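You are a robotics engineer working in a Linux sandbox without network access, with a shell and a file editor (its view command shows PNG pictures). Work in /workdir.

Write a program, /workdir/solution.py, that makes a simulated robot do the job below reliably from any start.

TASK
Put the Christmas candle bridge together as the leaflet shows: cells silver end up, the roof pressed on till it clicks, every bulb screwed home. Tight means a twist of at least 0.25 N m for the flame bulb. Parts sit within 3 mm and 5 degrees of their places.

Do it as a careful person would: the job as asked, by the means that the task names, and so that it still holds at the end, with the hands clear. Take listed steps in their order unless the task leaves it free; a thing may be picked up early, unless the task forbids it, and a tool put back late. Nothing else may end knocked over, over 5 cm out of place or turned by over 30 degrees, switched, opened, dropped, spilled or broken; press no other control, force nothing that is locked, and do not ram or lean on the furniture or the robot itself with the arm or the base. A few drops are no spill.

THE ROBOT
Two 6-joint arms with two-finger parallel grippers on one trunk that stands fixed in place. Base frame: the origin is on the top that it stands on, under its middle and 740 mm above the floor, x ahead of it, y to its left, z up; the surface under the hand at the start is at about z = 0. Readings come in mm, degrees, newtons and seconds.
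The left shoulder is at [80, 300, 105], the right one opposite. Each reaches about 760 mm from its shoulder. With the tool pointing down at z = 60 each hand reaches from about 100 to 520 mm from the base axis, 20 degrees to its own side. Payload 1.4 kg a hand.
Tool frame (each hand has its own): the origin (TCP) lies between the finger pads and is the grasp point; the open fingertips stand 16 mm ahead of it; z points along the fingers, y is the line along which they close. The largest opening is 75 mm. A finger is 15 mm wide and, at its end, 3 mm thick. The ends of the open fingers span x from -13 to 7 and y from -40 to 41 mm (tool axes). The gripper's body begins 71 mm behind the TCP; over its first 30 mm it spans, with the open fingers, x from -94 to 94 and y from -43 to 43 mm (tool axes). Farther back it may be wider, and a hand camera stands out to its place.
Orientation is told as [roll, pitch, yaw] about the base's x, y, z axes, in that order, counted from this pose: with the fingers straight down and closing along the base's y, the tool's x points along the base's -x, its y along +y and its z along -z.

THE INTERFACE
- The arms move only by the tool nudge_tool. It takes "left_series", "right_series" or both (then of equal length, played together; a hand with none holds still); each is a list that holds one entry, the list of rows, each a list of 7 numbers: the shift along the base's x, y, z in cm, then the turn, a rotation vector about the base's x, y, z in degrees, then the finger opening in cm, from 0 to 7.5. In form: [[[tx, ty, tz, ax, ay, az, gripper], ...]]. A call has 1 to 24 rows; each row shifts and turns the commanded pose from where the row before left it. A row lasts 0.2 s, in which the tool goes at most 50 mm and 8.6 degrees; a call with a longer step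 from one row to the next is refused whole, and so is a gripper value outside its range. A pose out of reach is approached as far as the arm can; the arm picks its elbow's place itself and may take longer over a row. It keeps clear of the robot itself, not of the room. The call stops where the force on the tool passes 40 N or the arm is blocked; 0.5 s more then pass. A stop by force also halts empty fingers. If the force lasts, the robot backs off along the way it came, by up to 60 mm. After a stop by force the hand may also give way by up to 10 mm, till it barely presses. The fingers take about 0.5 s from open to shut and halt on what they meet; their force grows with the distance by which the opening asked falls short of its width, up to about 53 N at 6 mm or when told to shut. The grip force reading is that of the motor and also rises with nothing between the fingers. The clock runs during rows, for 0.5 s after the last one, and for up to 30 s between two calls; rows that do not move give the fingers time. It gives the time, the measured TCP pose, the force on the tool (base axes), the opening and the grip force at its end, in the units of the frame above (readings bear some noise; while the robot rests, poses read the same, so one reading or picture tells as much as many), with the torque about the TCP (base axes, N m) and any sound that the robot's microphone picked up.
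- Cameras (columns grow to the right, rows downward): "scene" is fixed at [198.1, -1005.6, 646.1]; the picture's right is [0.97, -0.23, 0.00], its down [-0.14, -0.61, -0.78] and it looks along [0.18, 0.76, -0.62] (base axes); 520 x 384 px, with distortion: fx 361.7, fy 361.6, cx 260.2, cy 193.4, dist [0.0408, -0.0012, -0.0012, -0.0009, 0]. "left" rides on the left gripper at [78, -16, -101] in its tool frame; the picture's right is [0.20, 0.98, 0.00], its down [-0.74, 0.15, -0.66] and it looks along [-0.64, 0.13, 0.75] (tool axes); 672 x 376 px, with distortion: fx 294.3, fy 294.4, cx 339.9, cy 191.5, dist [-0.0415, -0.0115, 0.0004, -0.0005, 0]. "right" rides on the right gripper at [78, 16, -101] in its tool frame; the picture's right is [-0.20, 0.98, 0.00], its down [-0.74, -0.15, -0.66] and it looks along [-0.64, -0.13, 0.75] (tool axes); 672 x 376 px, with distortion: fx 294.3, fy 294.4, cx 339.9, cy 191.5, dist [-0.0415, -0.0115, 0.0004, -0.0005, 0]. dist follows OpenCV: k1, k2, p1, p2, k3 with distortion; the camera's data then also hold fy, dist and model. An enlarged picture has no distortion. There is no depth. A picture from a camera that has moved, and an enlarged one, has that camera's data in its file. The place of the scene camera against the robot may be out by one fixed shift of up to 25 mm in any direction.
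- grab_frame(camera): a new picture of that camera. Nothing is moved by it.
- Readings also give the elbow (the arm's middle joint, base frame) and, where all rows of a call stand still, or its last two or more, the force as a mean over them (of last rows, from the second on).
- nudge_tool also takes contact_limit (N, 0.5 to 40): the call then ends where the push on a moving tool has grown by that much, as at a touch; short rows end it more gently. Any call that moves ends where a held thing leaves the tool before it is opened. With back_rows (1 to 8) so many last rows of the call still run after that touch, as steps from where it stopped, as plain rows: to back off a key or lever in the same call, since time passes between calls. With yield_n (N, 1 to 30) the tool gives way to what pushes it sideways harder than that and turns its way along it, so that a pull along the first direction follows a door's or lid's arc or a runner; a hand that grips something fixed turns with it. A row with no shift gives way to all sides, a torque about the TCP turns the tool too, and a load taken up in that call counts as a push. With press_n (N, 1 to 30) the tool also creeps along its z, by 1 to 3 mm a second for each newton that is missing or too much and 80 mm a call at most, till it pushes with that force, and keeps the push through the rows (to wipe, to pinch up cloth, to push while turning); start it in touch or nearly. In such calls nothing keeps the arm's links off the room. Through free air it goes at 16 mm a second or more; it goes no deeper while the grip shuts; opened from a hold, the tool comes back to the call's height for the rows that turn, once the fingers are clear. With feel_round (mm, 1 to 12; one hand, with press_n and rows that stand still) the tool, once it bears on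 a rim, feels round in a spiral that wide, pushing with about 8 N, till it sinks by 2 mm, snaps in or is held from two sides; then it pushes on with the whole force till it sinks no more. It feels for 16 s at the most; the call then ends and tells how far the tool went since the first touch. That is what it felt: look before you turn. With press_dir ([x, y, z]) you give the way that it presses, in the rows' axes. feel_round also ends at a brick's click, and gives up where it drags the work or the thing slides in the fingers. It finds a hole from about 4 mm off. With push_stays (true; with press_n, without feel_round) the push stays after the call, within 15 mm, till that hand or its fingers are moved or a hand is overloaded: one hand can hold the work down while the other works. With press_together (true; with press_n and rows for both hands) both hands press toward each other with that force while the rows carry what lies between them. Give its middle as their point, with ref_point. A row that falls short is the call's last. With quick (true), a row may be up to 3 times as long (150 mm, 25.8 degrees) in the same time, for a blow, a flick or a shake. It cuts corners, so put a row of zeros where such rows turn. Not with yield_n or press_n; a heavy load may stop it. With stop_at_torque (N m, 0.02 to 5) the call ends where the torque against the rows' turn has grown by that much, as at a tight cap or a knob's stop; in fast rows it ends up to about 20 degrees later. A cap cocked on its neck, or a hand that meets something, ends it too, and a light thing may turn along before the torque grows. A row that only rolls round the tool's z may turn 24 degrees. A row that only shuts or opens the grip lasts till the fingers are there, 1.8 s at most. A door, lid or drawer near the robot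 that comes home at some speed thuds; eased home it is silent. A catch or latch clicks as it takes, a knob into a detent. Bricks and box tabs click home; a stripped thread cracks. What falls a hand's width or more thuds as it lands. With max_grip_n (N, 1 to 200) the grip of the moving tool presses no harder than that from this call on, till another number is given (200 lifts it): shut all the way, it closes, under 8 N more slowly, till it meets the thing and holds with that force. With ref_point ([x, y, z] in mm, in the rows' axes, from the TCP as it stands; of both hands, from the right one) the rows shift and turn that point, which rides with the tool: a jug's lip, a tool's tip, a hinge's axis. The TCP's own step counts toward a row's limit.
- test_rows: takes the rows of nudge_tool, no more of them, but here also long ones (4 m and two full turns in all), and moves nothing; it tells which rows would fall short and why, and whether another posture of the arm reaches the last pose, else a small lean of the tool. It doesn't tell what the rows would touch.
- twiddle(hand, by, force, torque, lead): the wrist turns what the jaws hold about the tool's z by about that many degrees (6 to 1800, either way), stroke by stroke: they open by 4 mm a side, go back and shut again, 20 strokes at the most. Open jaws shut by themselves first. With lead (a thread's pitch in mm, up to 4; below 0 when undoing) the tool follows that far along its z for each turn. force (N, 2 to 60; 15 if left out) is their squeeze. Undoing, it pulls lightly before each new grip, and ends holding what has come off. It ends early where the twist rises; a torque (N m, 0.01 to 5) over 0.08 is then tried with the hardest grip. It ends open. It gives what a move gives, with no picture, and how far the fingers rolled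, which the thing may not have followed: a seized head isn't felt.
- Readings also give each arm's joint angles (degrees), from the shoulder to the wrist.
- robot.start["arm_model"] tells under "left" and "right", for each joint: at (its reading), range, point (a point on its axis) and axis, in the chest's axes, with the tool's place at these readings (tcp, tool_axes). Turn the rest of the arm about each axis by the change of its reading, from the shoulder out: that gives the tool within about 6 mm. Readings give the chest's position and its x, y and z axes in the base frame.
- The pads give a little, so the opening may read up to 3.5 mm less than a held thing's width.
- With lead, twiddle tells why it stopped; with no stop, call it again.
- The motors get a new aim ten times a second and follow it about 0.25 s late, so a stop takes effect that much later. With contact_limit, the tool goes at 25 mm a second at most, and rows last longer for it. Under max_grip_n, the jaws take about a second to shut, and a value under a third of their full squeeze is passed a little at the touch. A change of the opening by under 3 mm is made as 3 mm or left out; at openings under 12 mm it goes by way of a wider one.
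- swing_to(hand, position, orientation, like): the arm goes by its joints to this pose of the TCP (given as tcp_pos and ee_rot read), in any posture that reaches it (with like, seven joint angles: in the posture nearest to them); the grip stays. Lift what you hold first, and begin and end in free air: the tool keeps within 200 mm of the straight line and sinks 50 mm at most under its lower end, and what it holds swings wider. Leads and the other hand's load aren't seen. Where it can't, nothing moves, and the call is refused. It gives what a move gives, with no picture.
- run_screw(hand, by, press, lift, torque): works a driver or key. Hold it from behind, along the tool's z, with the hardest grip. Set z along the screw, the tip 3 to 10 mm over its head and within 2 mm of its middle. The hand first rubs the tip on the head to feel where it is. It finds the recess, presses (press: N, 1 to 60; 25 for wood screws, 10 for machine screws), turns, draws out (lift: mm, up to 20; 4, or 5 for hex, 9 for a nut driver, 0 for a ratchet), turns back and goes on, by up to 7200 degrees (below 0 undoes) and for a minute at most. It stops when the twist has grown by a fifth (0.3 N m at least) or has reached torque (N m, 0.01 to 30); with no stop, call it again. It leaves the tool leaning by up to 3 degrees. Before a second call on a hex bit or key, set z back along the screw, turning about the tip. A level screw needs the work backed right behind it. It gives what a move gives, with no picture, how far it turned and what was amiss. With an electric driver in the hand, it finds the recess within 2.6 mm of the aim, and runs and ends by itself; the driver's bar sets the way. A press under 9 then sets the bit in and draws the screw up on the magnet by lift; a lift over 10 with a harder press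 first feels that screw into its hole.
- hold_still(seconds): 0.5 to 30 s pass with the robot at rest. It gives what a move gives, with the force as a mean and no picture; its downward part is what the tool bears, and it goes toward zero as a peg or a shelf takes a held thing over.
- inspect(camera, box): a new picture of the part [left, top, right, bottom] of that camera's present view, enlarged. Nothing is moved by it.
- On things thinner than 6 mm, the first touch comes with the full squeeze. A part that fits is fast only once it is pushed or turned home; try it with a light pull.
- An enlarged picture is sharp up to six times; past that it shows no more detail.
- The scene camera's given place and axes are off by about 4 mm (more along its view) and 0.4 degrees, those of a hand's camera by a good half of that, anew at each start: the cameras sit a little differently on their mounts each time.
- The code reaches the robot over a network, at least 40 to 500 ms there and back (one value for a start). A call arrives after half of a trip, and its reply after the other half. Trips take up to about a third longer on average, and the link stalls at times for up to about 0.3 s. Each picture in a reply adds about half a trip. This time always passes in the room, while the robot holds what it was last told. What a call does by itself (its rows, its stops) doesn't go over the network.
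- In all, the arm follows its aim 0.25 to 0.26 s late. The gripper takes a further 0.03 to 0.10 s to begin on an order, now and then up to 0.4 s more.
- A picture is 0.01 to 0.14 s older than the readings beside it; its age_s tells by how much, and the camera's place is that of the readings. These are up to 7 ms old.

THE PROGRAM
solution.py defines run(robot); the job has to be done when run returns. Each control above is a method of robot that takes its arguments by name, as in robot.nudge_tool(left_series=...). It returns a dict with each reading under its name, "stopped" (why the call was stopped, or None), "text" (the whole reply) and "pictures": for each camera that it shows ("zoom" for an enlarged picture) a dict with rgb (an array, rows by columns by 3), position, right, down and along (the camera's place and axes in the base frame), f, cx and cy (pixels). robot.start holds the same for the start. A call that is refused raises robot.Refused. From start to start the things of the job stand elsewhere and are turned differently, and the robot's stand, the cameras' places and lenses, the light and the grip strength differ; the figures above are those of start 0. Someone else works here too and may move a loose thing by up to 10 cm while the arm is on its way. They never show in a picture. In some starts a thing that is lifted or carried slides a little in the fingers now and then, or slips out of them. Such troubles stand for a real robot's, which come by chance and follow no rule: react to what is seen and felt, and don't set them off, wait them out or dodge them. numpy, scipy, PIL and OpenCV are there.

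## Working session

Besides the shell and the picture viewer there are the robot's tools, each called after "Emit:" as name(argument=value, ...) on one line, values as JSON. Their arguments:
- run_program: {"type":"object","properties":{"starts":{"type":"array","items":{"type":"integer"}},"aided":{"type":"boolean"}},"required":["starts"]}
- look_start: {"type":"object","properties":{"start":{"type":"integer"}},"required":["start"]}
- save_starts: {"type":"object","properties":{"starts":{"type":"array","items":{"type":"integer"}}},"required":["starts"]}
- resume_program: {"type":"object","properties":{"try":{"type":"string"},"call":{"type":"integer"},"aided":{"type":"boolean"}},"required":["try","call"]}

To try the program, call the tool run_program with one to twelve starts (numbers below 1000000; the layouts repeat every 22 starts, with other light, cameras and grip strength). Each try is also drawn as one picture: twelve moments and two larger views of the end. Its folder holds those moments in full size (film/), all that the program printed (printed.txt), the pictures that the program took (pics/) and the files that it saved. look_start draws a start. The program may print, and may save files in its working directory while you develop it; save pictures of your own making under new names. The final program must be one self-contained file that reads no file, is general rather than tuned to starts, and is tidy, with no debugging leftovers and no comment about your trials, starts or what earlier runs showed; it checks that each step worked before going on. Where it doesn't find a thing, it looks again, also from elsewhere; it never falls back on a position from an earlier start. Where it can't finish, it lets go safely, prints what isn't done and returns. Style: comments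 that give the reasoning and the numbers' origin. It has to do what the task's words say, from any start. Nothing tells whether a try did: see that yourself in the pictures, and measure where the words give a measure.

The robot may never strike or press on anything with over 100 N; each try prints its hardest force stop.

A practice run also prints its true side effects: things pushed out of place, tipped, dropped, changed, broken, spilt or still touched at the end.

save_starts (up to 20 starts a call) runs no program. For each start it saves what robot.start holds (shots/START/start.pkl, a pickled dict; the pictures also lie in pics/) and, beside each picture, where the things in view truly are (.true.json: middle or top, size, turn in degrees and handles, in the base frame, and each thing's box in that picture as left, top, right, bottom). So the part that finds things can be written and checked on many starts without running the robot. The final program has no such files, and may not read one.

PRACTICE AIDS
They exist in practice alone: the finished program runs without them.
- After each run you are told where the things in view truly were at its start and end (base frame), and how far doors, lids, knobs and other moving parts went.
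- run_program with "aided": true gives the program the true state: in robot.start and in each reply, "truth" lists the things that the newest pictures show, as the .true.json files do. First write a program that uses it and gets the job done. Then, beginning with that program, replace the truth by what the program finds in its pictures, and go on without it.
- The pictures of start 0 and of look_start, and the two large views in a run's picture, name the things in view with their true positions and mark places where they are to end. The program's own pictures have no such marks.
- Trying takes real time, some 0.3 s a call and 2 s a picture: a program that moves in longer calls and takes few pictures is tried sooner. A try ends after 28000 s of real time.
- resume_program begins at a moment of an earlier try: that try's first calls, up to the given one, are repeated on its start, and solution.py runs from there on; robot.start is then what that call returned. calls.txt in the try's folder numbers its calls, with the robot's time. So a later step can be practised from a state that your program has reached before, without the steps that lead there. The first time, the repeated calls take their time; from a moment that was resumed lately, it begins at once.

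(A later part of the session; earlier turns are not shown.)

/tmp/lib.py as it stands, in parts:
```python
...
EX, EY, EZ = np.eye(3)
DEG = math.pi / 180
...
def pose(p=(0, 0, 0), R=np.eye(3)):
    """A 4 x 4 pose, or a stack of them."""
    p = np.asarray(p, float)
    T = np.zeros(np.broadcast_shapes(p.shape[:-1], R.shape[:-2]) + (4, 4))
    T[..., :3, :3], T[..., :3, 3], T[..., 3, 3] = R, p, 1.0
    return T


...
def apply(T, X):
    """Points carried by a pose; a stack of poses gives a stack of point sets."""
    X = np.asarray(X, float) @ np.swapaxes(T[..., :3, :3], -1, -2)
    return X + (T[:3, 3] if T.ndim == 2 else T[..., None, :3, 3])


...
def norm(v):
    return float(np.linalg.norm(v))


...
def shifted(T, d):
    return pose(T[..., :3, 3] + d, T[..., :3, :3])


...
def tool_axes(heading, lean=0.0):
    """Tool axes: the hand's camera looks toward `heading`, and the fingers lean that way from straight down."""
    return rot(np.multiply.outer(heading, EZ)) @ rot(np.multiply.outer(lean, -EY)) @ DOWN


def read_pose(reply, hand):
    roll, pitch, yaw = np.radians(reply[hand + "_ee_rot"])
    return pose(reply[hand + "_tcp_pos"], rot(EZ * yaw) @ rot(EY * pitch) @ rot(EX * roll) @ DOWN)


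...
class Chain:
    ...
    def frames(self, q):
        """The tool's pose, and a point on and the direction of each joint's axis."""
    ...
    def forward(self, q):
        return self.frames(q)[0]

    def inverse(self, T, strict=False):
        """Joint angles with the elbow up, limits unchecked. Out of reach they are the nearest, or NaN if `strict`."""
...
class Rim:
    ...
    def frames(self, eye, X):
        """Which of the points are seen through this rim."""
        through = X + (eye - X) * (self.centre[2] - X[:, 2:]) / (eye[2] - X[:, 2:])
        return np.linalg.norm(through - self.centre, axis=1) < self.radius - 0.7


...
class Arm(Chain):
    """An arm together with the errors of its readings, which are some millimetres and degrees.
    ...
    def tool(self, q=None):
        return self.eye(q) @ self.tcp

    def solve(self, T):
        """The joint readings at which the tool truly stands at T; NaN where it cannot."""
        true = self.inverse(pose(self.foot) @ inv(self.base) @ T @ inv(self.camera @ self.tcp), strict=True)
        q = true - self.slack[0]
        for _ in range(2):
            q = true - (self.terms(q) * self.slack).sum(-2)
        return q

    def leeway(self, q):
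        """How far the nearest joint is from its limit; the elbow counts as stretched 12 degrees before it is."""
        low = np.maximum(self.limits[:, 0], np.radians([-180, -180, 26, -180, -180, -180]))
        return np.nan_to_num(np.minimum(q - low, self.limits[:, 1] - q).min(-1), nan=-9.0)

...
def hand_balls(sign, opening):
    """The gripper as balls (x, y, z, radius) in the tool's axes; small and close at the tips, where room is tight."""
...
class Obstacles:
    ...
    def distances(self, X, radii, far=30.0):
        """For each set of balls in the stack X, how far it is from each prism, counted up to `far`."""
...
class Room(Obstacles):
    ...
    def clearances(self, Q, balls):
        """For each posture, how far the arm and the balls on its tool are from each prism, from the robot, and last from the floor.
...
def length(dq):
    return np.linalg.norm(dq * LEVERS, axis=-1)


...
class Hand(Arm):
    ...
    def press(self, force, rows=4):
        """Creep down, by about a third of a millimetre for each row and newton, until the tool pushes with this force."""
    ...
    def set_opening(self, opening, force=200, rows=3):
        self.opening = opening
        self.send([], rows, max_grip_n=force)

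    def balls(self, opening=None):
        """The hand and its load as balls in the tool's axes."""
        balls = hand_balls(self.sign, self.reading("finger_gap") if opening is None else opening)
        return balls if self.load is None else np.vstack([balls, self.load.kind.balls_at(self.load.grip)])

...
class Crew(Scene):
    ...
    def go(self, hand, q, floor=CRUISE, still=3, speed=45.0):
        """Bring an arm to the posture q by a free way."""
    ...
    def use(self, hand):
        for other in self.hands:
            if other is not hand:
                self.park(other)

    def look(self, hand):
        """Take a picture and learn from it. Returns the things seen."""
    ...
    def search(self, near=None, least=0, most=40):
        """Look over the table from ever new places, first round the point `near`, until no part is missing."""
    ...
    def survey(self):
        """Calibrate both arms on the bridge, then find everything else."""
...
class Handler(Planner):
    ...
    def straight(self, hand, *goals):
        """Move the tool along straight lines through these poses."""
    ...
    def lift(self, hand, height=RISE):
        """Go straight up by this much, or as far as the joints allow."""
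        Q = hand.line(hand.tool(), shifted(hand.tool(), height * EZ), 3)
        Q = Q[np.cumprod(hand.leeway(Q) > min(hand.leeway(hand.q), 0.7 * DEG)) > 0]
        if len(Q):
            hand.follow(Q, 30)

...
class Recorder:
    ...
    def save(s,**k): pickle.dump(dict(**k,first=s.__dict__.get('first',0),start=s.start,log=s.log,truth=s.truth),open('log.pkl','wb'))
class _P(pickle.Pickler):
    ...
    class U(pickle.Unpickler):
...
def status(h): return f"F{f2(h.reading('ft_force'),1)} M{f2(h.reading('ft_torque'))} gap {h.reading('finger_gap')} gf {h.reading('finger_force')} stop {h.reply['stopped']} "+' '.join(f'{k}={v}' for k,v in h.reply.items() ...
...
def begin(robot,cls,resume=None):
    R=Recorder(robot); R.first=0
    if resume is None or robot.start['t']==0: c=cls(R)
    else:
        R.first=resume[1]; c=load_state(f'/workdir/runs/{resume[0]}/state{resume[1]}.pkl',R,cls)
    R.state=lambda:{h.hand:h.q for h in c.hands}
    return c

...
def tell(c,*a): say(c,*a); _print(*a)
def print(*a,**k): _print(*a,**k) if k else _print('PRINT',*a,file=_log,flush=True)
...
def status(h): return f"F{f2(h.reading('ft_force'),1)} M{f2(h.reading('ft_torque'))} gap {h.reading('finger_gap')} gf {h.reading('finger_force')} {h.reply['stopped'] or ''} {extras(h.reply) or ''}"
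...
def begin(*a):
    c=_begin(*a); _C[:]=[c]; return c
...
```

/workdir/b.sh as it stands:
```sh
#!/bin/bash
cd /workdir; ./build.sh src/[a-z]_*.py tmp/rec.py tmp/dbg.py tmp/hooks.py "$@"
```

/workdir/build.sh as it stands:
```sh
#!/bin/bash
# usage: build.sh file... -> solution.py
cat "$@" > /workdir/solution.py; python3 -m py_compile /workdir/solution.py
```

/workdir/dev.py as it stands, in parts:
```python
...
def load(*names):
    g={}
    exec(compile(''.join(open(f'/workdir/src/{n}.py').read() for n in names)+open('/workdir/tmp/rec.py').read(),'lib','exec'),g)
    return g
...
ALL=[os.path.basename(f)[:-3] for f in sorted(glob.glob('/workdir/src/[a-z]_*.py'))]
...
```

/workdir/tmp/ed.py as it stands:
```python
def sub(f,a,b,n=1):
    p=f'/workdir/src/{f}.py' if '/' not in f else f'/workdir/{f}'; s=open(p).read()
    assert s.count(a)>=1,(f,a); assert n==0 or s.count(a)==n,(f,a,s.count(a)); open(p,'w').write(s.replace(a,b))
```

View /tmp/a.png

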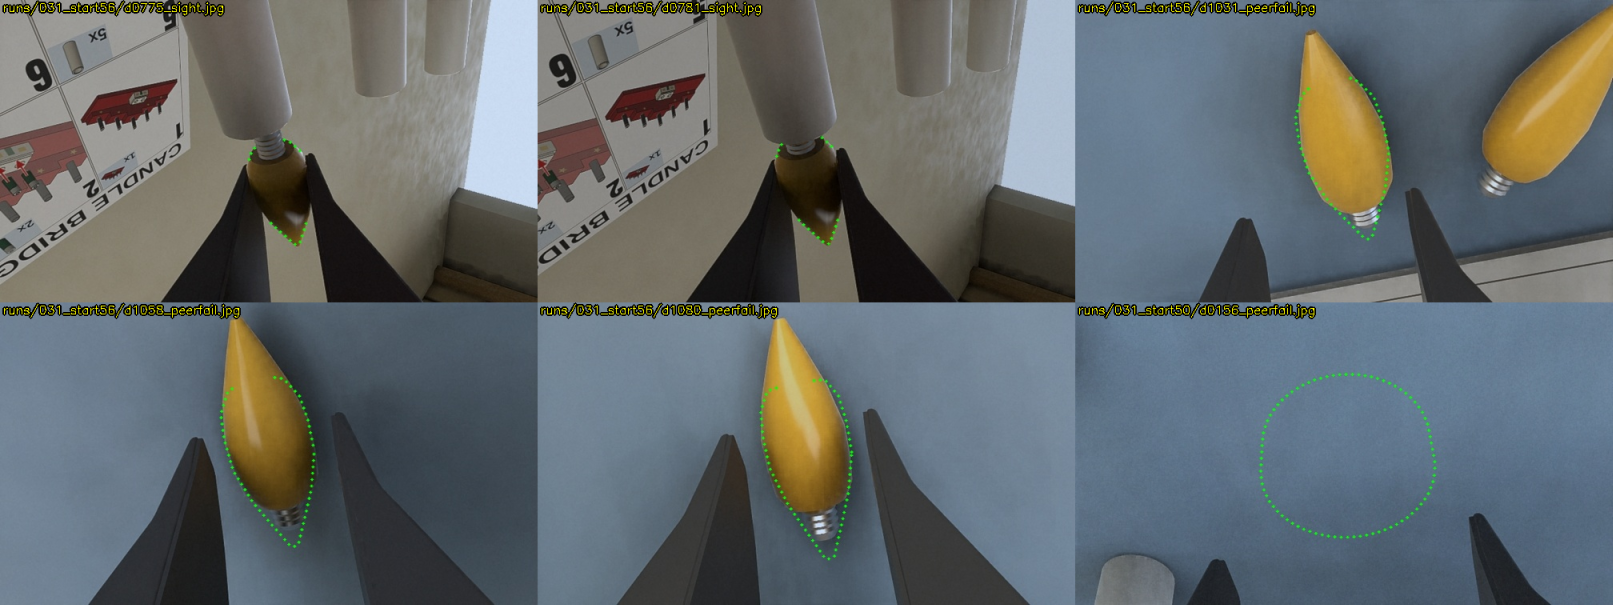

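```bash
cd /workdir; cat > tmp/leans.py <<'E'
import sys,re,glob,collections
S=collections.defaultdict(list)
for f in sorted(g for a in sys.argv[1:] for g in glob.glob(f'runs/{a}*/dev.txt')):
    cur=None
    for l in open(f):
        m=re.search(r'thread (\w+)( \w+) lean (-?\d+)',l)
        if m: cur=[m[1],int(m[3]),0,0,1e9]; S[m[1]].append(cur); last=''
        elif cur and ('examine' in l or 'TROUBLE' in l): cur[3]='!' if 'TROUBLE' in l else ''; cur=None
        elif cur:
            k=l.split()[1]
            if k=='sight':
                m=re.search(r'(\d+)/\d+ (\d+)/(\d+)',l); cur[4]=min(cur[4],int(m[2]))
            if k=='swing' and last!='swing': cur[2]+=1
            if k!='SLID': last=k
for k,v in S.items():
    print(k,' '.join(f'{c[1]}:{(c[2]+1)//2}{c[3]}'+(f'({c[4]})' if c[4]<20 else '') for c in sorted(v,key=lambda c:c[1])))
E
./py tmp/leans.py 027 031
```

```text
bulb 49:1 54:1 55:2 55:1 55:2(11) 55:2 55:2(13) 55:2(8) 55:1(8) 56:2 56:1(9) 56:1 56:2 56:2 56:1 56:1 56:1 56:3 56:1(17) 60:1 61:2 61:2 64:2 65:1 66:2 66:1 71:1(9) 71:1(13) 73:7(0) 76:4 77:2(0) 77:1(6) 82:1 82:2 86:1(0) 90:3(0) 91:8! 91:8!(0) 97:7(0)
cell -5:1 -2:1 2:1 2:1 2:1 2:1 3:1 3:1 4:1 4:1 14:1 14:8! 24:1
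the -2:2 1:1 1:1 1:1 5:1 17:2
dish 9:1 10:4 10:1 10:4 13:1 14:1 14:3! 14:4 14:1 15:2 15:4 15:1 18:6 18:1 19:8 19:1 20:2 20:1 20:3 24:2 24:1 24:1 24:1 25:2 25:2 29:1 29:8! 30:1 35:3 39:2 44:1 48:1
sleeve 26:8! 30:5 32:8 32:2 32:2 33:2 33:1 33:1 33:3 34:1 34:2 34:1 34:4 34:1 34:1 34:4 35:1 35:1 35:1 35:5 35:2 35:1 35:1 39:8 40:4 42:1 45:1 46:1 56:1 78:3(8)
```

```bash
cd /workdir; cat > tmp/blk.py <<'E'
import sys,re,glob,pickle,numpy as np,collections
out=collections.defaultdict(list)
for f in sorted(g for a in sys.argv[1:] for g in glob.glob(f'runs/{a}*/dev.txt')):
    D=pickle.load(open(f[:-7]+'log.pkl','rb')); cur=None
    for l in open(f):
        m=re.search(r'thread (\w+)( \w+) lean (-?\d+)',l)
        if m: cur=[f[5:16]+l.split()[0],int(m[3]),[]]; out[m[1]].append(cur); prev=[]
        elif cur and ('examine' in l or 'TROUBLE' in l or ' press' in l): cur=None
        elif cur:
            k=l.split()[1]
            if k=='swing': prev.append(l)
            if k=='sight':
                n=int(l.split()[0][1:-1]); v=np.array(eval(re.search(r'sight (\[.*?\])',l)[1]))
                if prev and v[2]<2.2:
                    p=D['log'][n-1-D['first']][2]['pictures']['zoom']; r=[x[2] for x in D['log'][:n-D['first']] if 'right_tcp_pos' in x[2]][-1]
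                    h=min(('left','right'),key=lambda h:np.linalg.norm(np.subtract(r[h+'_tcp_pos'],p['position'])))
                    ray=np.subtract(r[h+'_tcp_pos'],p['position'])[:2]; ray/=np.linalg.norm(ray)
                    w=np.array(eval(re.search(r'swing (\[.*?\])',prev[0])[1]))
                    cur[2].append(f"({w[:2]@ray:.1f},{w[:2]@(-ray[1],ray[0]):.1f}|{v[:2]@ray:.1f},{v[:2]@(-ray[1],ray[0]):.1f} z{v[2]:.1f})")
                prev=[]
for k,v in out.items():
    for c in v:
        if len(c[2])>2: print(k,c[0],c[1],' '.join(c[2]))
E
./py tmp/blk.py 027 031
```

```text
bulb 027_start3/[196] 76 (-0.6,0.8|-0.1,1.5 z0.8) (0.1,1.9|-0.1,1.6 z1.2) (-0.3,0.0|0.2,-0.0 z-1.1) (0.4,0.5|0.3,0.3 z0.8) (-0.7,1.2|-0.2,1.7 z-0.2) (-0.6,1.4|-0.6,0.9 z0.1) (1.8,0.9|0.8,-0.0 z-4.7)
bulb 027_start3/[353] 91 (-0.9,1.5|-0.4,0.4 z-2.0) (-0.5,0.1|-0.6,-0.1 z-1.3) (1.2,2.0|1.1,2.5 z-0.7) (1.1,3.0|1.5,2.5 z0.8) (-1.1,1.7|-0.6,0.8 z-1.7) (-1.2,0.3|-0.7,0.1 z-1.7) (1.1,0.2|2.3,2.2 z-0.5) (1.8,1.8|2.2,1.4 z-0.0) (-0.1,0.8|0.1,0.4 z-1.9) (-0.2,0.3|-0.2,0.2 z-1.2) (-0.2,1.1|0.0,1.1 z-0.8) (-0.1,0.7|-0.0,0.8 z1.2) (-1.9,1.1|-1.6,0.6 z-2.4) (-2.1,0.9|-1.6,0.5 z-0.2) (1.8,1.0|3.1,2.5 z-0.2) (2.3,0.8|2.3,0.8 z-0.1)
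bulb 027_start3/[503] 66 (0.6,-0.4|1.3,0.3 z-1.9) (1.6,0.3|2.8,0.4 z-1.5) (-0.0,0.9|1.0,-0.1 z-4.5)
bulb 027_start4/[181] 61 (0.5,0.7|0.8,-0.1 z-1.7) (-2.0,-0.9|-1.2,0.3 z-2.0) (-0.6,0.7|-0.0,-0.1 z-4.6)
bulb 027_start4/[331] 64 (0.3,0.3|2.1,0.0 z-2.1) (0.7,-1.3|0.8,-1.3 z0.8) (-0.4,1.0|-0.9,0.1 z-4.7)
bulb 027_start7/[252] 82 (0.1,-0.7|-0.3,0.1 z-2.0) (-0.3,-0.9|-0.3,-0.2 z1.7) (-0.3,-1.0|-1.0,-0.4 z-5.2)
bulb 027_start9/[211] 56 (0.9,0.0|5.5,1.3 z-0.0) (1.8,0.7|1.9,0.6 z0.1) (-1.4,-0.2|-1.5,-0.2 z-4.9)
bulb 027_start9/[369] 55 (0.5,0.3|2.1,-0.1 z-2.0) (2.1,0.2|1.9,0.6 z1.6) (0.4,-0.3|0.7,-0.1 z-4.9)
bulb 031_start44[972] 97 (0.6,0.1|1.3,0.2 z-1.3) (1.0,0.5|1.1,0.7 z-1.4) (-0.3,0.1|-0.4,0.4 z-2.0) (0.8,0.7|1.0,0.2 z-1.5) (0.1,-0.6|0.9,-0.2 z-1.5) (-0.0,1.4|1.1,1.4 z-1.3) (-2.6,0.7|-2.5,0.1 z-4.6)
bulb 031_start45[691] 73 (0.3,-0.8|3.0,0.4 z-1.5) (0.1,0.1|2.8,0.6 z-1.5) (-0.7,-0.5|0.5,-0.3 z-2.1) (0.8,-0.7|2.4,-0.2 z-1.1) (-0.5,-0.6|0.5,0.4 z-2.5) (0.4,0.7|2.0,1.3 z-1.2) (-1.6,-0.5|-1.1,0.5 z-5.7)
bulb 031_start50[995] 90 (-0.7,-0.1|0.0,0.6 z-2.7) (0.3,1.0|1.0,2.8 z-1.6) (-0.6,0.7|-0.5,-0.0 z-4.3)
bulb 031_start56[723] 91 (-0.0,-0.5|0.9,-1.8 z-1.3) (-0.4,0.6|0.9,-1.2 z-1.3) (-0.9,-0.6|0.3,-2.0 z-1.3) (0.8,0.1|1.6,-1.1 z-1.3) (0.6,-2.0|1.8,-3.0 z-1.2) (0.1,0.0|1.5,-1.8 z-1.1) (-1.8,-1.0|-1.6,-1.0 z-2.6) (2.4,-1.5|3.3,-2.2 z-1.0)
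bulb 031_start56[1114] 56 (-0.0,0.4|0.8,0.9 z-1.9) (0.9,0.0|4.2,0.3 z-1.7) (-0.2,-0.1|0.7,0.6 z-5.1)
cell 031_start61[117] 14 (-0.7,-0.6|6.3,-0.3 z-0.4) (0.7,-0.2|2.0,0.1 z1.6) (-1.1,-0.1|-0.5,0.2 z2.0) (2.4,-0.2|2.5,-0.4 z0.6) (0.8,-1.9|0.7,-1.3 z1.4) (1.2,0.5|1.0,0.6 z0.6) (-2.6,0.1|-1.8,0.1 z0.2) (3.0,0.1|3.4,0.5 z0.3)
dish 031_start44[169] 10 (-0.8,0.4|-0.3,0.1 z-1.3) (0.0,0.0|0.0,0.1 z-1.5) (-1.2,-0.3|-0.6,-0.9 z-1.9) (0.9,0.2|0.5,-0.1 z-7.1)
dish 031_start44[223] 19 (0.1,1.3|0.0,0.9 z-0.1) (0.9,-0.3|1.4,-0.2 z-0.9) (0.9,-0.8|0.7,-0.9 z-0.8) (-0.5,1.1|0.1,1.1 z-1.8) (-0.5,1.5|-0.2,1.2 z2.1) (-0.3,-1.0|0.9,-0.5 z-2.3) (-0.3,0.3|0.9,0.0 z-2.0) (-1.8,-0.7|-0.1,-1.7 z-1.9) (1.8,0.2|1.5,0.6 z-4.3)
dish 031_start45[154] 14 (0.2,0.5|0.6,0.8 z-1.5) (-0.4,-0.6|0.2,-0.6 z-2.1) (-1.8,-1.1|0.0,-0.3 z-2.7)
dish 031_start50[179] 14 (-0.8,1.4|0.3,1.7 z-1.2) (0.4,-2.1|1.5,-1.5 z-1.5) (-1.0,-0.2|-0.2,-0.3 z-2.1) (0.3,0.1|0.2,0.7 z-4.7)
dish 031_start55[182] 15 (0.9,1.3|0.8,1.1 z-0.7) (-0.2,-0.7|0.0,-0.5 z-1.5) (-0.6,0.5|0.1,0.0 z-1.9) (2.0,-0.8|2.0,-0.3 z-6.6)
dish 031_start56[254] 29 (-0.1,-2.7|0.9,-0.8 z-0.5) (1.0,-0.5|0.4,-0.6 z1.8) (1.5,0.1|3.2,1.6 z-1.0) (0.2,0.8|1.6,1.6 z-1.1) (2.1,1.3|2.8,1.3 z-1.6) (-0.5,-0.2|1.0,0.3 z-1.3) (-2.1,0.0|-1.3,-0.1 z-1.2) (0.1,0.7|-0.3,0.9 z1.0) (-2.5,-1.5|-2.5,-1.4 z-0.9) (-0.5,-0.5|-1.3,-0.3 z1.2) (1.4,-0.6|1.7,-0.9 z-1.0) (1.5,-1.0|0.9,-0.9 z2.0)
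dish 031_start56[422] 20 (0.9,-0.1|1.1,0.0 z-0.3) (0.6,-0.3|0.7,-0.3 z0.2) (-0.2,-0.5|-0.3,-0.5 z-4.5)
dish 031_start61[282] 10 (-0.6,-0.2|0.1,-0.8 z-0.9) (-0.8,-1.2|0.3,-1.0 z-1.6) (-0.0,1.4|0.4,0.8 z-1.9) (0.9,1.3|0.8,0.7 z-6.5)
dish 031_start61[355] 18 (-1.8,1.6|-1.0,2.1 z-0.6) (-1.9,0.9|-0.5,0.9 z-1.8) (-0.1,0.5|-0.8,0.7 z0.4) (1.5,-1.2|2.2,-1.3 z-1.7) (-0.3,0.6|1.4,-0.3 z-2.1) (-0.2,-1.4|0.6,-1.5 z-2.6) (0.3,-1.4|-0.2,-1.2 z1.9) (1.8,-0.2|2.7,-0.6 z-5.3)
dish 031_start61[482] 35 (-0.3,-0.6|1.1,-0.9 z-0.5) (0.5,1.9|1.5,1.8 z-0.8) (-0.8,0.9|-0.5,0.5 z-3.9)
sleeve 031_start44[580] 32 (-1.0,1.8|3.9,1.1 z-1.7) (-0.1,-1.1|1.5,-1.0 z-1.4) (0.7,-0.2|0.9,-1.0 z-1.2) (1.9,0.1|1.8,-0.6 z-1.3) (0.9,-0.7|1.6,-0.8 z-1.4) (0.4,0.6|2.6,-0.6 z-1.8) (-0.4,-0.6|-0.2,-0.7 z-1.1) (1.9,0.6|2.4,0.2 z-4.4)
sleeve 031_start45[504] 40 (-0.0,1.1|0.5,0.7 z-0.3) (-0.3,1.1|1.3,0.9 z-0.3) (0.0,-1.4|1.1,-1.6 z-0.6) (0.2,-0.1|1.0,-0.6 z-4.3)
sleeve 031_start45[564] 30 (-0.6,-1.5|0.1,-1.8 z-0.4) (0.7,0.4|1.4,1.0 z-0.8) (-1.5,0.2|0.2,1.1 z-0.6) (1.7,1.9|2.0,1.8 z-0.5) (0.0,-0.8|0.4,-0.1 z-3.8)
sleeve 031_start50[494] 39 (0.6,-0.1|2.3,-0.8 z-2.2) (-2.7,1.3|0.1,0.3 z-2.3) (-0.2,0.5|-0.3,0.3 z0.8) (0.4,-0.6|-0.1,0.2 z-2.2) (1.0,-0.1|1.6,-0.3 z-2.4) (-0.2,-1.9|0.7,-1.7 z-2.0) (-1.8,1.8|1.0,0.1 z-2.1) (-1.7,-0.5|-0.7,-1.1 z-0.4) (0.8,0.9|3.1,-0.4 z-4.0)
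sleeve 031_start50[653] 35 (0.3,0.3|0.1,0.5 z0.2) (-1.6,-1.3|0.1,0.3 z0.2) (-3.4,-2.2|-0.6,-0.8 z-0.3) (0.8,0.5|3.0,0.8 z-0.9) (-0.7,-0.7|1.1,0.5 z-5.1)
sleeve 031_start55[408] 33 (0.2,-0.8|3.7,-0.7 z-2.0) (0.6,0.9|3.0,1.9 z-1.5) (-0.9,-1.2|1.5,-0.4 z-6.3)
sleeve 031_start55[516] 34 (-0.0,1.4|2.5,2.9 z-1.3) (0.1,1.0|1.2,1.9 z-1.2) (-0.2,0.0|1.0,0.2 z-1.4) (1.0,0.6|2.0,0.4 z-5.1)
sleeve 031_start56[670] 78 (0.2,0.4|0.1,0.3 z-2.2) (-0.2,-1.5|1.1,0.3 z-1.6) (-1.0,-0.1|-0.8,-0.2 z-5.0)
sleeve 031_start61[670] 26 (-0.0,0.4|1.0,0.4 z-2.5) (-0.7,-0.2|0.2,-0.1 z-2.1) (-1.0,0.4|-0.3,-0.2 z-2.0) (0.9,-0.2|1.9,-0.3 z-2.5) (0.7,1.0|0.8,0.6 z-2.1) (0.2,0.8|0.4,0.6 z-2.2) (-1.6,1.1|-1.3,0.7 z-2.2) (2.1,0.4|2.7,0.4 z-2.6)
sleeve 031_start61[815] 34 (1.4,0.9|2.8,-1.0 z-0.9) (0.7,-2.1|1.9,-2.3 z-0.8) (0.7,-0.6|1.7,-1.7 z-0.8) (1.2,1.2|1.9,-0.2 z-4.3)
```

```bash
cd /workdir; cat >> tmp/blk.py <<'E'
print()
for k,v in out.items():
    ok=[];bl=[]
    for c in v:
        for s in c[2]:
            a=[float(x) for x in re.findall(r'-?[\d.]+',s)]
            (ok if a[4]<-3.3 else bl).append(a+[c[1],len(c[2])])
    ok,bl=np.array(ok),np.array(bl)
    print(k,len(ok),'in: along/aside before',ok[:,:2].mean(0).round(2),ok[:,:2].std(0).round(2),'after',ok[:,2:4].mean(0).round(2),ok[:,2:4].std(0).round(2),'| blocked',len(bl),bl[:,:5].mean(0).round(2),bl[:,:2].std(0).round(2))
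    print('   single',np.sort(ok[ok[:,6]==1][:,2]).tolist(),' z of two-try',np.sort(bl[bl[:,6]==2][:,4]).tolist())
E
./py tmp/blk.py 027 031 | tail -11
```

```text
bulb 36 in: along/aside before [-0.22  0.05] [0.88 0.63] after [ 0.06 -0.08] [1.32 0.34] | blocked 67 [ 0.21  0.3   1.09  0.36 -1.01] [0.96 0.91]
   single [-1.6, -1.3, -1.0, -1.0, -0.9, -0.6, -0.6, -0.6, -0.6, 0.3, 0.4, 0.5, 0.5, 1.2, 2.1, 2.8, 4.3]  z of two-try [-1.7, -1.2, -1.0, -1.0, -0.8, -0.4, -0.4, -0.3]
cell 12 in: along/aside before [ 0.07 -0.23] [0.52 0.65] after [ 0.19 -0.08] [0.52 0.51] | blocked 8 [ 0.46 -0.29  1.7  -0.06  0.79] [1.73 0.68]
   single [-0.4, -0.3, -0.2, -0.2, -0.1, -0.0, -0.0, 0.2, 0.3, 0.6, 1.1, 1.3]  z of two-try []
the 6 in: along/aside before [-0.   -0.18] [0.57 0.21] after [-0.33 -0.23] [0.21 0.16] | blocked 2 [ 0.8  -1.05  0.7  -0.9  -1.7 ] [0.9  0.55]
   single [-0.5, -0.5, -0.4, -0.1]  z of two-try [-2.4, -1.0]
dish 30 in: along/aside before [0.33 0.13] [0.68 0.58] after [ 0.66 -0.04] [0.74 0.48] | blocked 52 [-0.14 -0.1   0.45 -0.06 -0.86] [1.02 1.05]
   single [-0.3, -0.1, 0.0, 0.1, 0.3, 0.4, 0.4, 0.5, 0.5, 0.6, 0.6, 0.9, 1.0, 1.2, 1.4, 2.2]  z of two-try [-1.1, -1.0, -0.4, -0.3, 0.2, 0.4]
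sleeve 27 in: along/aside before [0.21 0.01] [0.68 0.66] after [ 0.87 -0.04] [0.94 0.41] | blocked 51 [-0.02  0.05  1.17  0.03 -1.36] [1.06 1.03]
   single [-0.6, -0.3, -0.0, 0.1, 0.3, 0.3, 0.4, 0.5, 0.6, 0.8, 0.8, 1.0, 1.1, 1.8]  z of two-try [-2.9, -2.3, -0.8, -0.6, -0.4, -0.2]
```

```bash
cd /workdir; cat > tmp/heel.py <<'E'

def run(robot):
    c=begin(robot,Job,None)
    try:
        c.survey(); h=c.hands[1]; c.use(h); h.set_opening(33)
        room=c.room(h); free=room.distances(c.grid[:,None],np.zeros(1),300).min(1)
        order=[k for k in np.argsort(-free) if 200<norm(c.grid[k]-h.foot)<400][:12]
        for lean in (0,30,36,40,44,50,60,-30,-45):
            best=None
            for k in order:
                T=pose(c.grid[k]*(1,1,0),tool_axes(np.radians(np.arange(0,360,15.)),np.full(24,lean*DEG)))
                for t in T:
                    B=hand_balls(1,33); z0=-(apply(t,B[:,:3])[:,2]-B[:,3]).min()
                    Q=h.solve(np.array([shifted(t,(z0+d)*EZ) for d in (-5,20,45)]))
                    if not h.leeway(Q).min()>8*DEG: continue
                    cl=room.clearances(Q,B)[:,:-1].min()
                    if cl>20 and (best is None or length(Q[2]-h.q)<best[0]): best=(length(Q[2]-h.q),t,z0,Q)
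            if best is None: tell(c,lean,'none'); continue
            _,t,z0,Q=best
            c.go(h,Q[2],floor=30); c.look(h); c.straight(h,shifted(t,(z0+18)*EZ)); h.press(3,24); U=h.tool()
            B=hand_balls(1,33); Z=apply(U,B[:,:3])[:,2]-B[:,3]
            tell(c,lean,'true lean',round(math.degrees(math.atan2(-U[2,0],-U[2,2])),1),'z',round(U[2,3],1),'tip',round(Z[B[:,2]>-40].min(),1),'rest',round(Z[B[:,2]<=-40].min(),1),'side',round(U[2,1],3),status(h)[:30])
            c.lift(h,45)
    except Exception: traceback.print_exc()
    c.robot.save()
E
./b.sh tmp/heel.py
```

```text
(no output)
```

Emit:
run_program(starts=[0], aided=true)

```text
start 0: the program ran to its end; ended at 221 s after 96 calls; force stops 0; side effects: none; picture: runs/032_start0/film.png
truly, at the start (base frame, mm): drip dish middle [259.0, 197.0, 6.0], turned 6.0 degrees; candle sleeve middle [231.0, 22.0, 31.0], turned -140.0 degrees; drip dish middle [602.0, 72.0, 6.0], turned -150.0 degrees; candle sleeve middle [349.0, 116.0, 31.0], turned 28.0 degrees; drip dish middle [277.0, 119.0, 6.0], turned -6.0 degrees; candle sleeve middle [289.0, 69.0, 31.0], turned 10.0 degrees; drip dish middle [178.0, -178.0, 6.0], turned 67.0 degrees; candle sleeve middle [210.0, 101.0, 31.0], turned 149.0 degrees; drip dish middle [484.0, -174.0, 6.0], turned -148.0 degrees; candle sleeve middle [218.0, -77.0, 31.0], turned -45.0 degrees; green cell middle [472.0, -322.0, 25.0], turned 45.0 degrees; green cell middle [200.0, -475.0, 25.0], turned -53.0 degrees; flame bulb middle [349.0, -586.0, 10.0], turned 82.0 degrees; flame bulb middle [312.0, -457.0, 10.0], turned -82.0 degrees; flame bulb middle [171.0, -389.0, 10.0], turned -153.0 degrees; flame bulb middle [220.0,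 -535.0, 10.0], turned -28.0 degrees
truly, at the end (base frame, mm): drip dish middle [259.0, 197.0, 6.0], turned 6.0 degrees; candle sleeve middle [231.0, 22.0, 31.0], turned -140.0 degrees; drip dish middle [602.0, 72.0, 6.0], turned -150.0 degrees; candle sleeve middle [349.0, 116.0, 31.0], turned 28.0 degrees; drip dish middle [277.0, 119.0, 6.0], turned -6.0 degrees; candle sleeve middle [289.0, 69.0, 31.0], turned 10.0 degrees; drip dish middle [178.0, -178.0, 6.0], turned 67.0 degrees; candle sleeve middle [210.0, 101.0, 31.0], turned 149.0 degrees; drip dish middle [484.0, -174.0, 6.0], turned -148.0 degrees; candle sleeve middle [218.0, -77.0, 31.0], turned -45.0 degrees; green cell middle [472.0, -322.0, 25.0], turned 45.0 degrees; green cell middle [200.0, -475.0, 25.0], turned -53.0 degrees; flame bulb middle [349.0, -586.0, 10.0], turned 82.0 degrees; flame bulb middle [312.0, -457.0, 10.0], turned -82.0 degrees; flame bulb middle [171.0, -389.0, 10.0], turned -153.0 degrees; flame bulb middle [220.0, -535.0, 10.0], turned -28.0 degrees
0 true lean 0.0 z 14.1 tip -1.9 rest 48.9 side 0.001 F[-0.2, -1.7, 3.7] M[0.16, -0.
30 true lean 30.5 z 15.6 tip -1.3 rest 45.7 side 0.004 F[-0.9, 1.9, 5.1] M[0.12, -0.0
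36 true lean 36.0 z 15.8 tip -0.7 rest 35.9 side 0.005 F[0.1, 3.1, 3.5] M[-0.03, 0.04
40 true lean 40.7 z 15.6 tip -0.6 rest 24.8 side 0.008 F[-1.5, -0.3, 4.3] M[0.0, 0.01
44 true lean 44.6 z 15.4 tip -0.5 rest 15.3 side 0.007 F[-0.2, 3.0, 4.7] M[-0.07, 0.0
50 true lean 50.4 z 14.8 tip -0.3 rest 0.9 side 0.005 F[-1.7, 2.6, 4.0] M[-0.04, 0.0
60 true lean 61.1 z 12.9 tip -0.7 rest -26.3 side 0.012 F[-3.1, 1.1, 4.8] M[-0.06, 0.0
-30 true lean -30.6 z 17.2 tip -0.3 rest 14.4 side 0.003 F[2.7, 1.1, 2.2] M[0.02, -0.05
-45 true lean -45.2 z 27.6 tip 8.6 rest 1.9 side 0.011 F[2.2, -1.6, 11.4] M[-0.29, -1
```

```bash
cd /workdir; mkdir -p old/v031 && cp src/* old/v031/; cat > tmp/e1.py <<'E'
from ed import sub
sub('e_room',"- 1.3 * max(-13 - z, 0)","- 1.42 * max(-13 - z, 0)")
sub('e_room',"""(((3, 71, 57), 39.0), ((0, 0, 142), 56.0))])""","""(((3, 71, 60), 42.0), ((0, 0, 142), 56.0))])""")
sub('e_room',"""        guarded = self.GUARDED.distances(apply(self.arm.forward(Q), balls[:, :3]), radii).min(1)
""","""        read = apply(self.arm.forward(Q), balls[:, :3])
        guarded = np.minimum(self.GUARDED.distances(read, radii).min(1),
                             (np.linalg.norm(read - self.arm.frames(Q)[1][:, 1:2], axis=-1) - radii).min(1) - SHOULDER_GUARD)
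""")
sub('e_room',"""class Room(Obstacles):""","""SHOULDER_GUARD = 56.0


class Room(Obstacles):""")
E
./py tmp/e1.py; cat > tmp/body11.py <<'E'
from dev import *
g=load(*ALL); globals().update({k:v for k,v in g.items() if k[0]!='_'})
for run in ('031_start45','031_start61'):
    D=pickle.load(open(f'runs/{run}/log.pkl','rb'))
    for i,(n,k,r,_) in enumerate(D['log'][:900]):
        if "robot's body" in r.get('text',''):
            h=[h for h in ('left','right') if h+'_series' in k][0]; A=Arm(D['start'],h)
            T=read_pose(D['log'][i+1][2],h); q=A.inverse(T)
            B=hand_balls(A.sign,r[h+'_finger_gap']); X=apply(T,B[:,:3]); rad=B[:,3]+np.clip((-B[:,2]-20)/15,0,5)
            d=np.linalg.norm(X-A.frames(q)[1][1],axis=1)-rad; print(run,i+1,d.min().round(1),B[d.argmin()].round(),Room.GUARDED.distances(X[None],rad).min().round(1),np.degrees(q).round())
D=pickle.load(open('/workdir/runs/030_start0/body.pkl','rb')); R=Arm(D['start'],'right'); L=[]
B=hand_balls(1,75); rad=B[:,3]+np.clip((-B[:,2]-20)/15,0,5)
for Q,t,op in D['out']:
    m=re.search(r'row (\d+): ([^;]*); short by ([\d.]+)',t); k=int(m[1])-1 if m else len(Q)
    if k<6: continue
    q=Q[k-1]; T=R.forward(q)
    if T[1,3]<0: X=apply(T,B[:,:3]); L.append(((np.linalg.norm(X-R.frames(q)[1][1],axis=1)-rad).min(),Room.GUARDED.distances(X[None],rad)[0,0],bool(m and 'body' in m[2])))
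L=np.array(L); print(np.sort(L[(L[:,2]>0)&(L[:,1]>3),0]).round()); print(np.sort(L[:,0])[:20].round())
E
./py tmp/body11.py
```

```text
031_start45 286 49.5 [ -5. -39. -58.  12.] 9.6 [-19. -32. 141.  69.  93.  43.]
031_start45 308 44.9 [ -2. -30. -85.  15.] 2.4 [-12. -38. 146.  64.  96.  36.]
031_start61 530 47.7 [ -5.  39. -58.  12.] 11.2 [  5. -20. 141.  70.  79.  36.]
031_start61 539 50.9 [ -5.  39. -58.  12.] 13.1 [ 18. -27. 141.  69.  84.  31.]
[38. 38. 39. 39. 40. 40. 42. 43. 44. 44. 44. 44. 45. 46. 46. 46. 47. 47. 47. 47. 47. 48. 48. 48. 48. 48. 48. 48. 48. 48. 49. 49. 49. 49. 49. 49. 50. 50. 50. 50. 50. 51. 51. 51. 51. 52. 52. 52. 52.
 53. 53. 53. 54. 54. 54. 55. 55. 56. 56. 56. 56. 56. 57. 62. 62. 64.]
[36. 37. 38. 38. 38. 39. 39. 39. 40. 40. 41. 41. 41. 42. 42. 42. 42. 43. 43. 43.]
```

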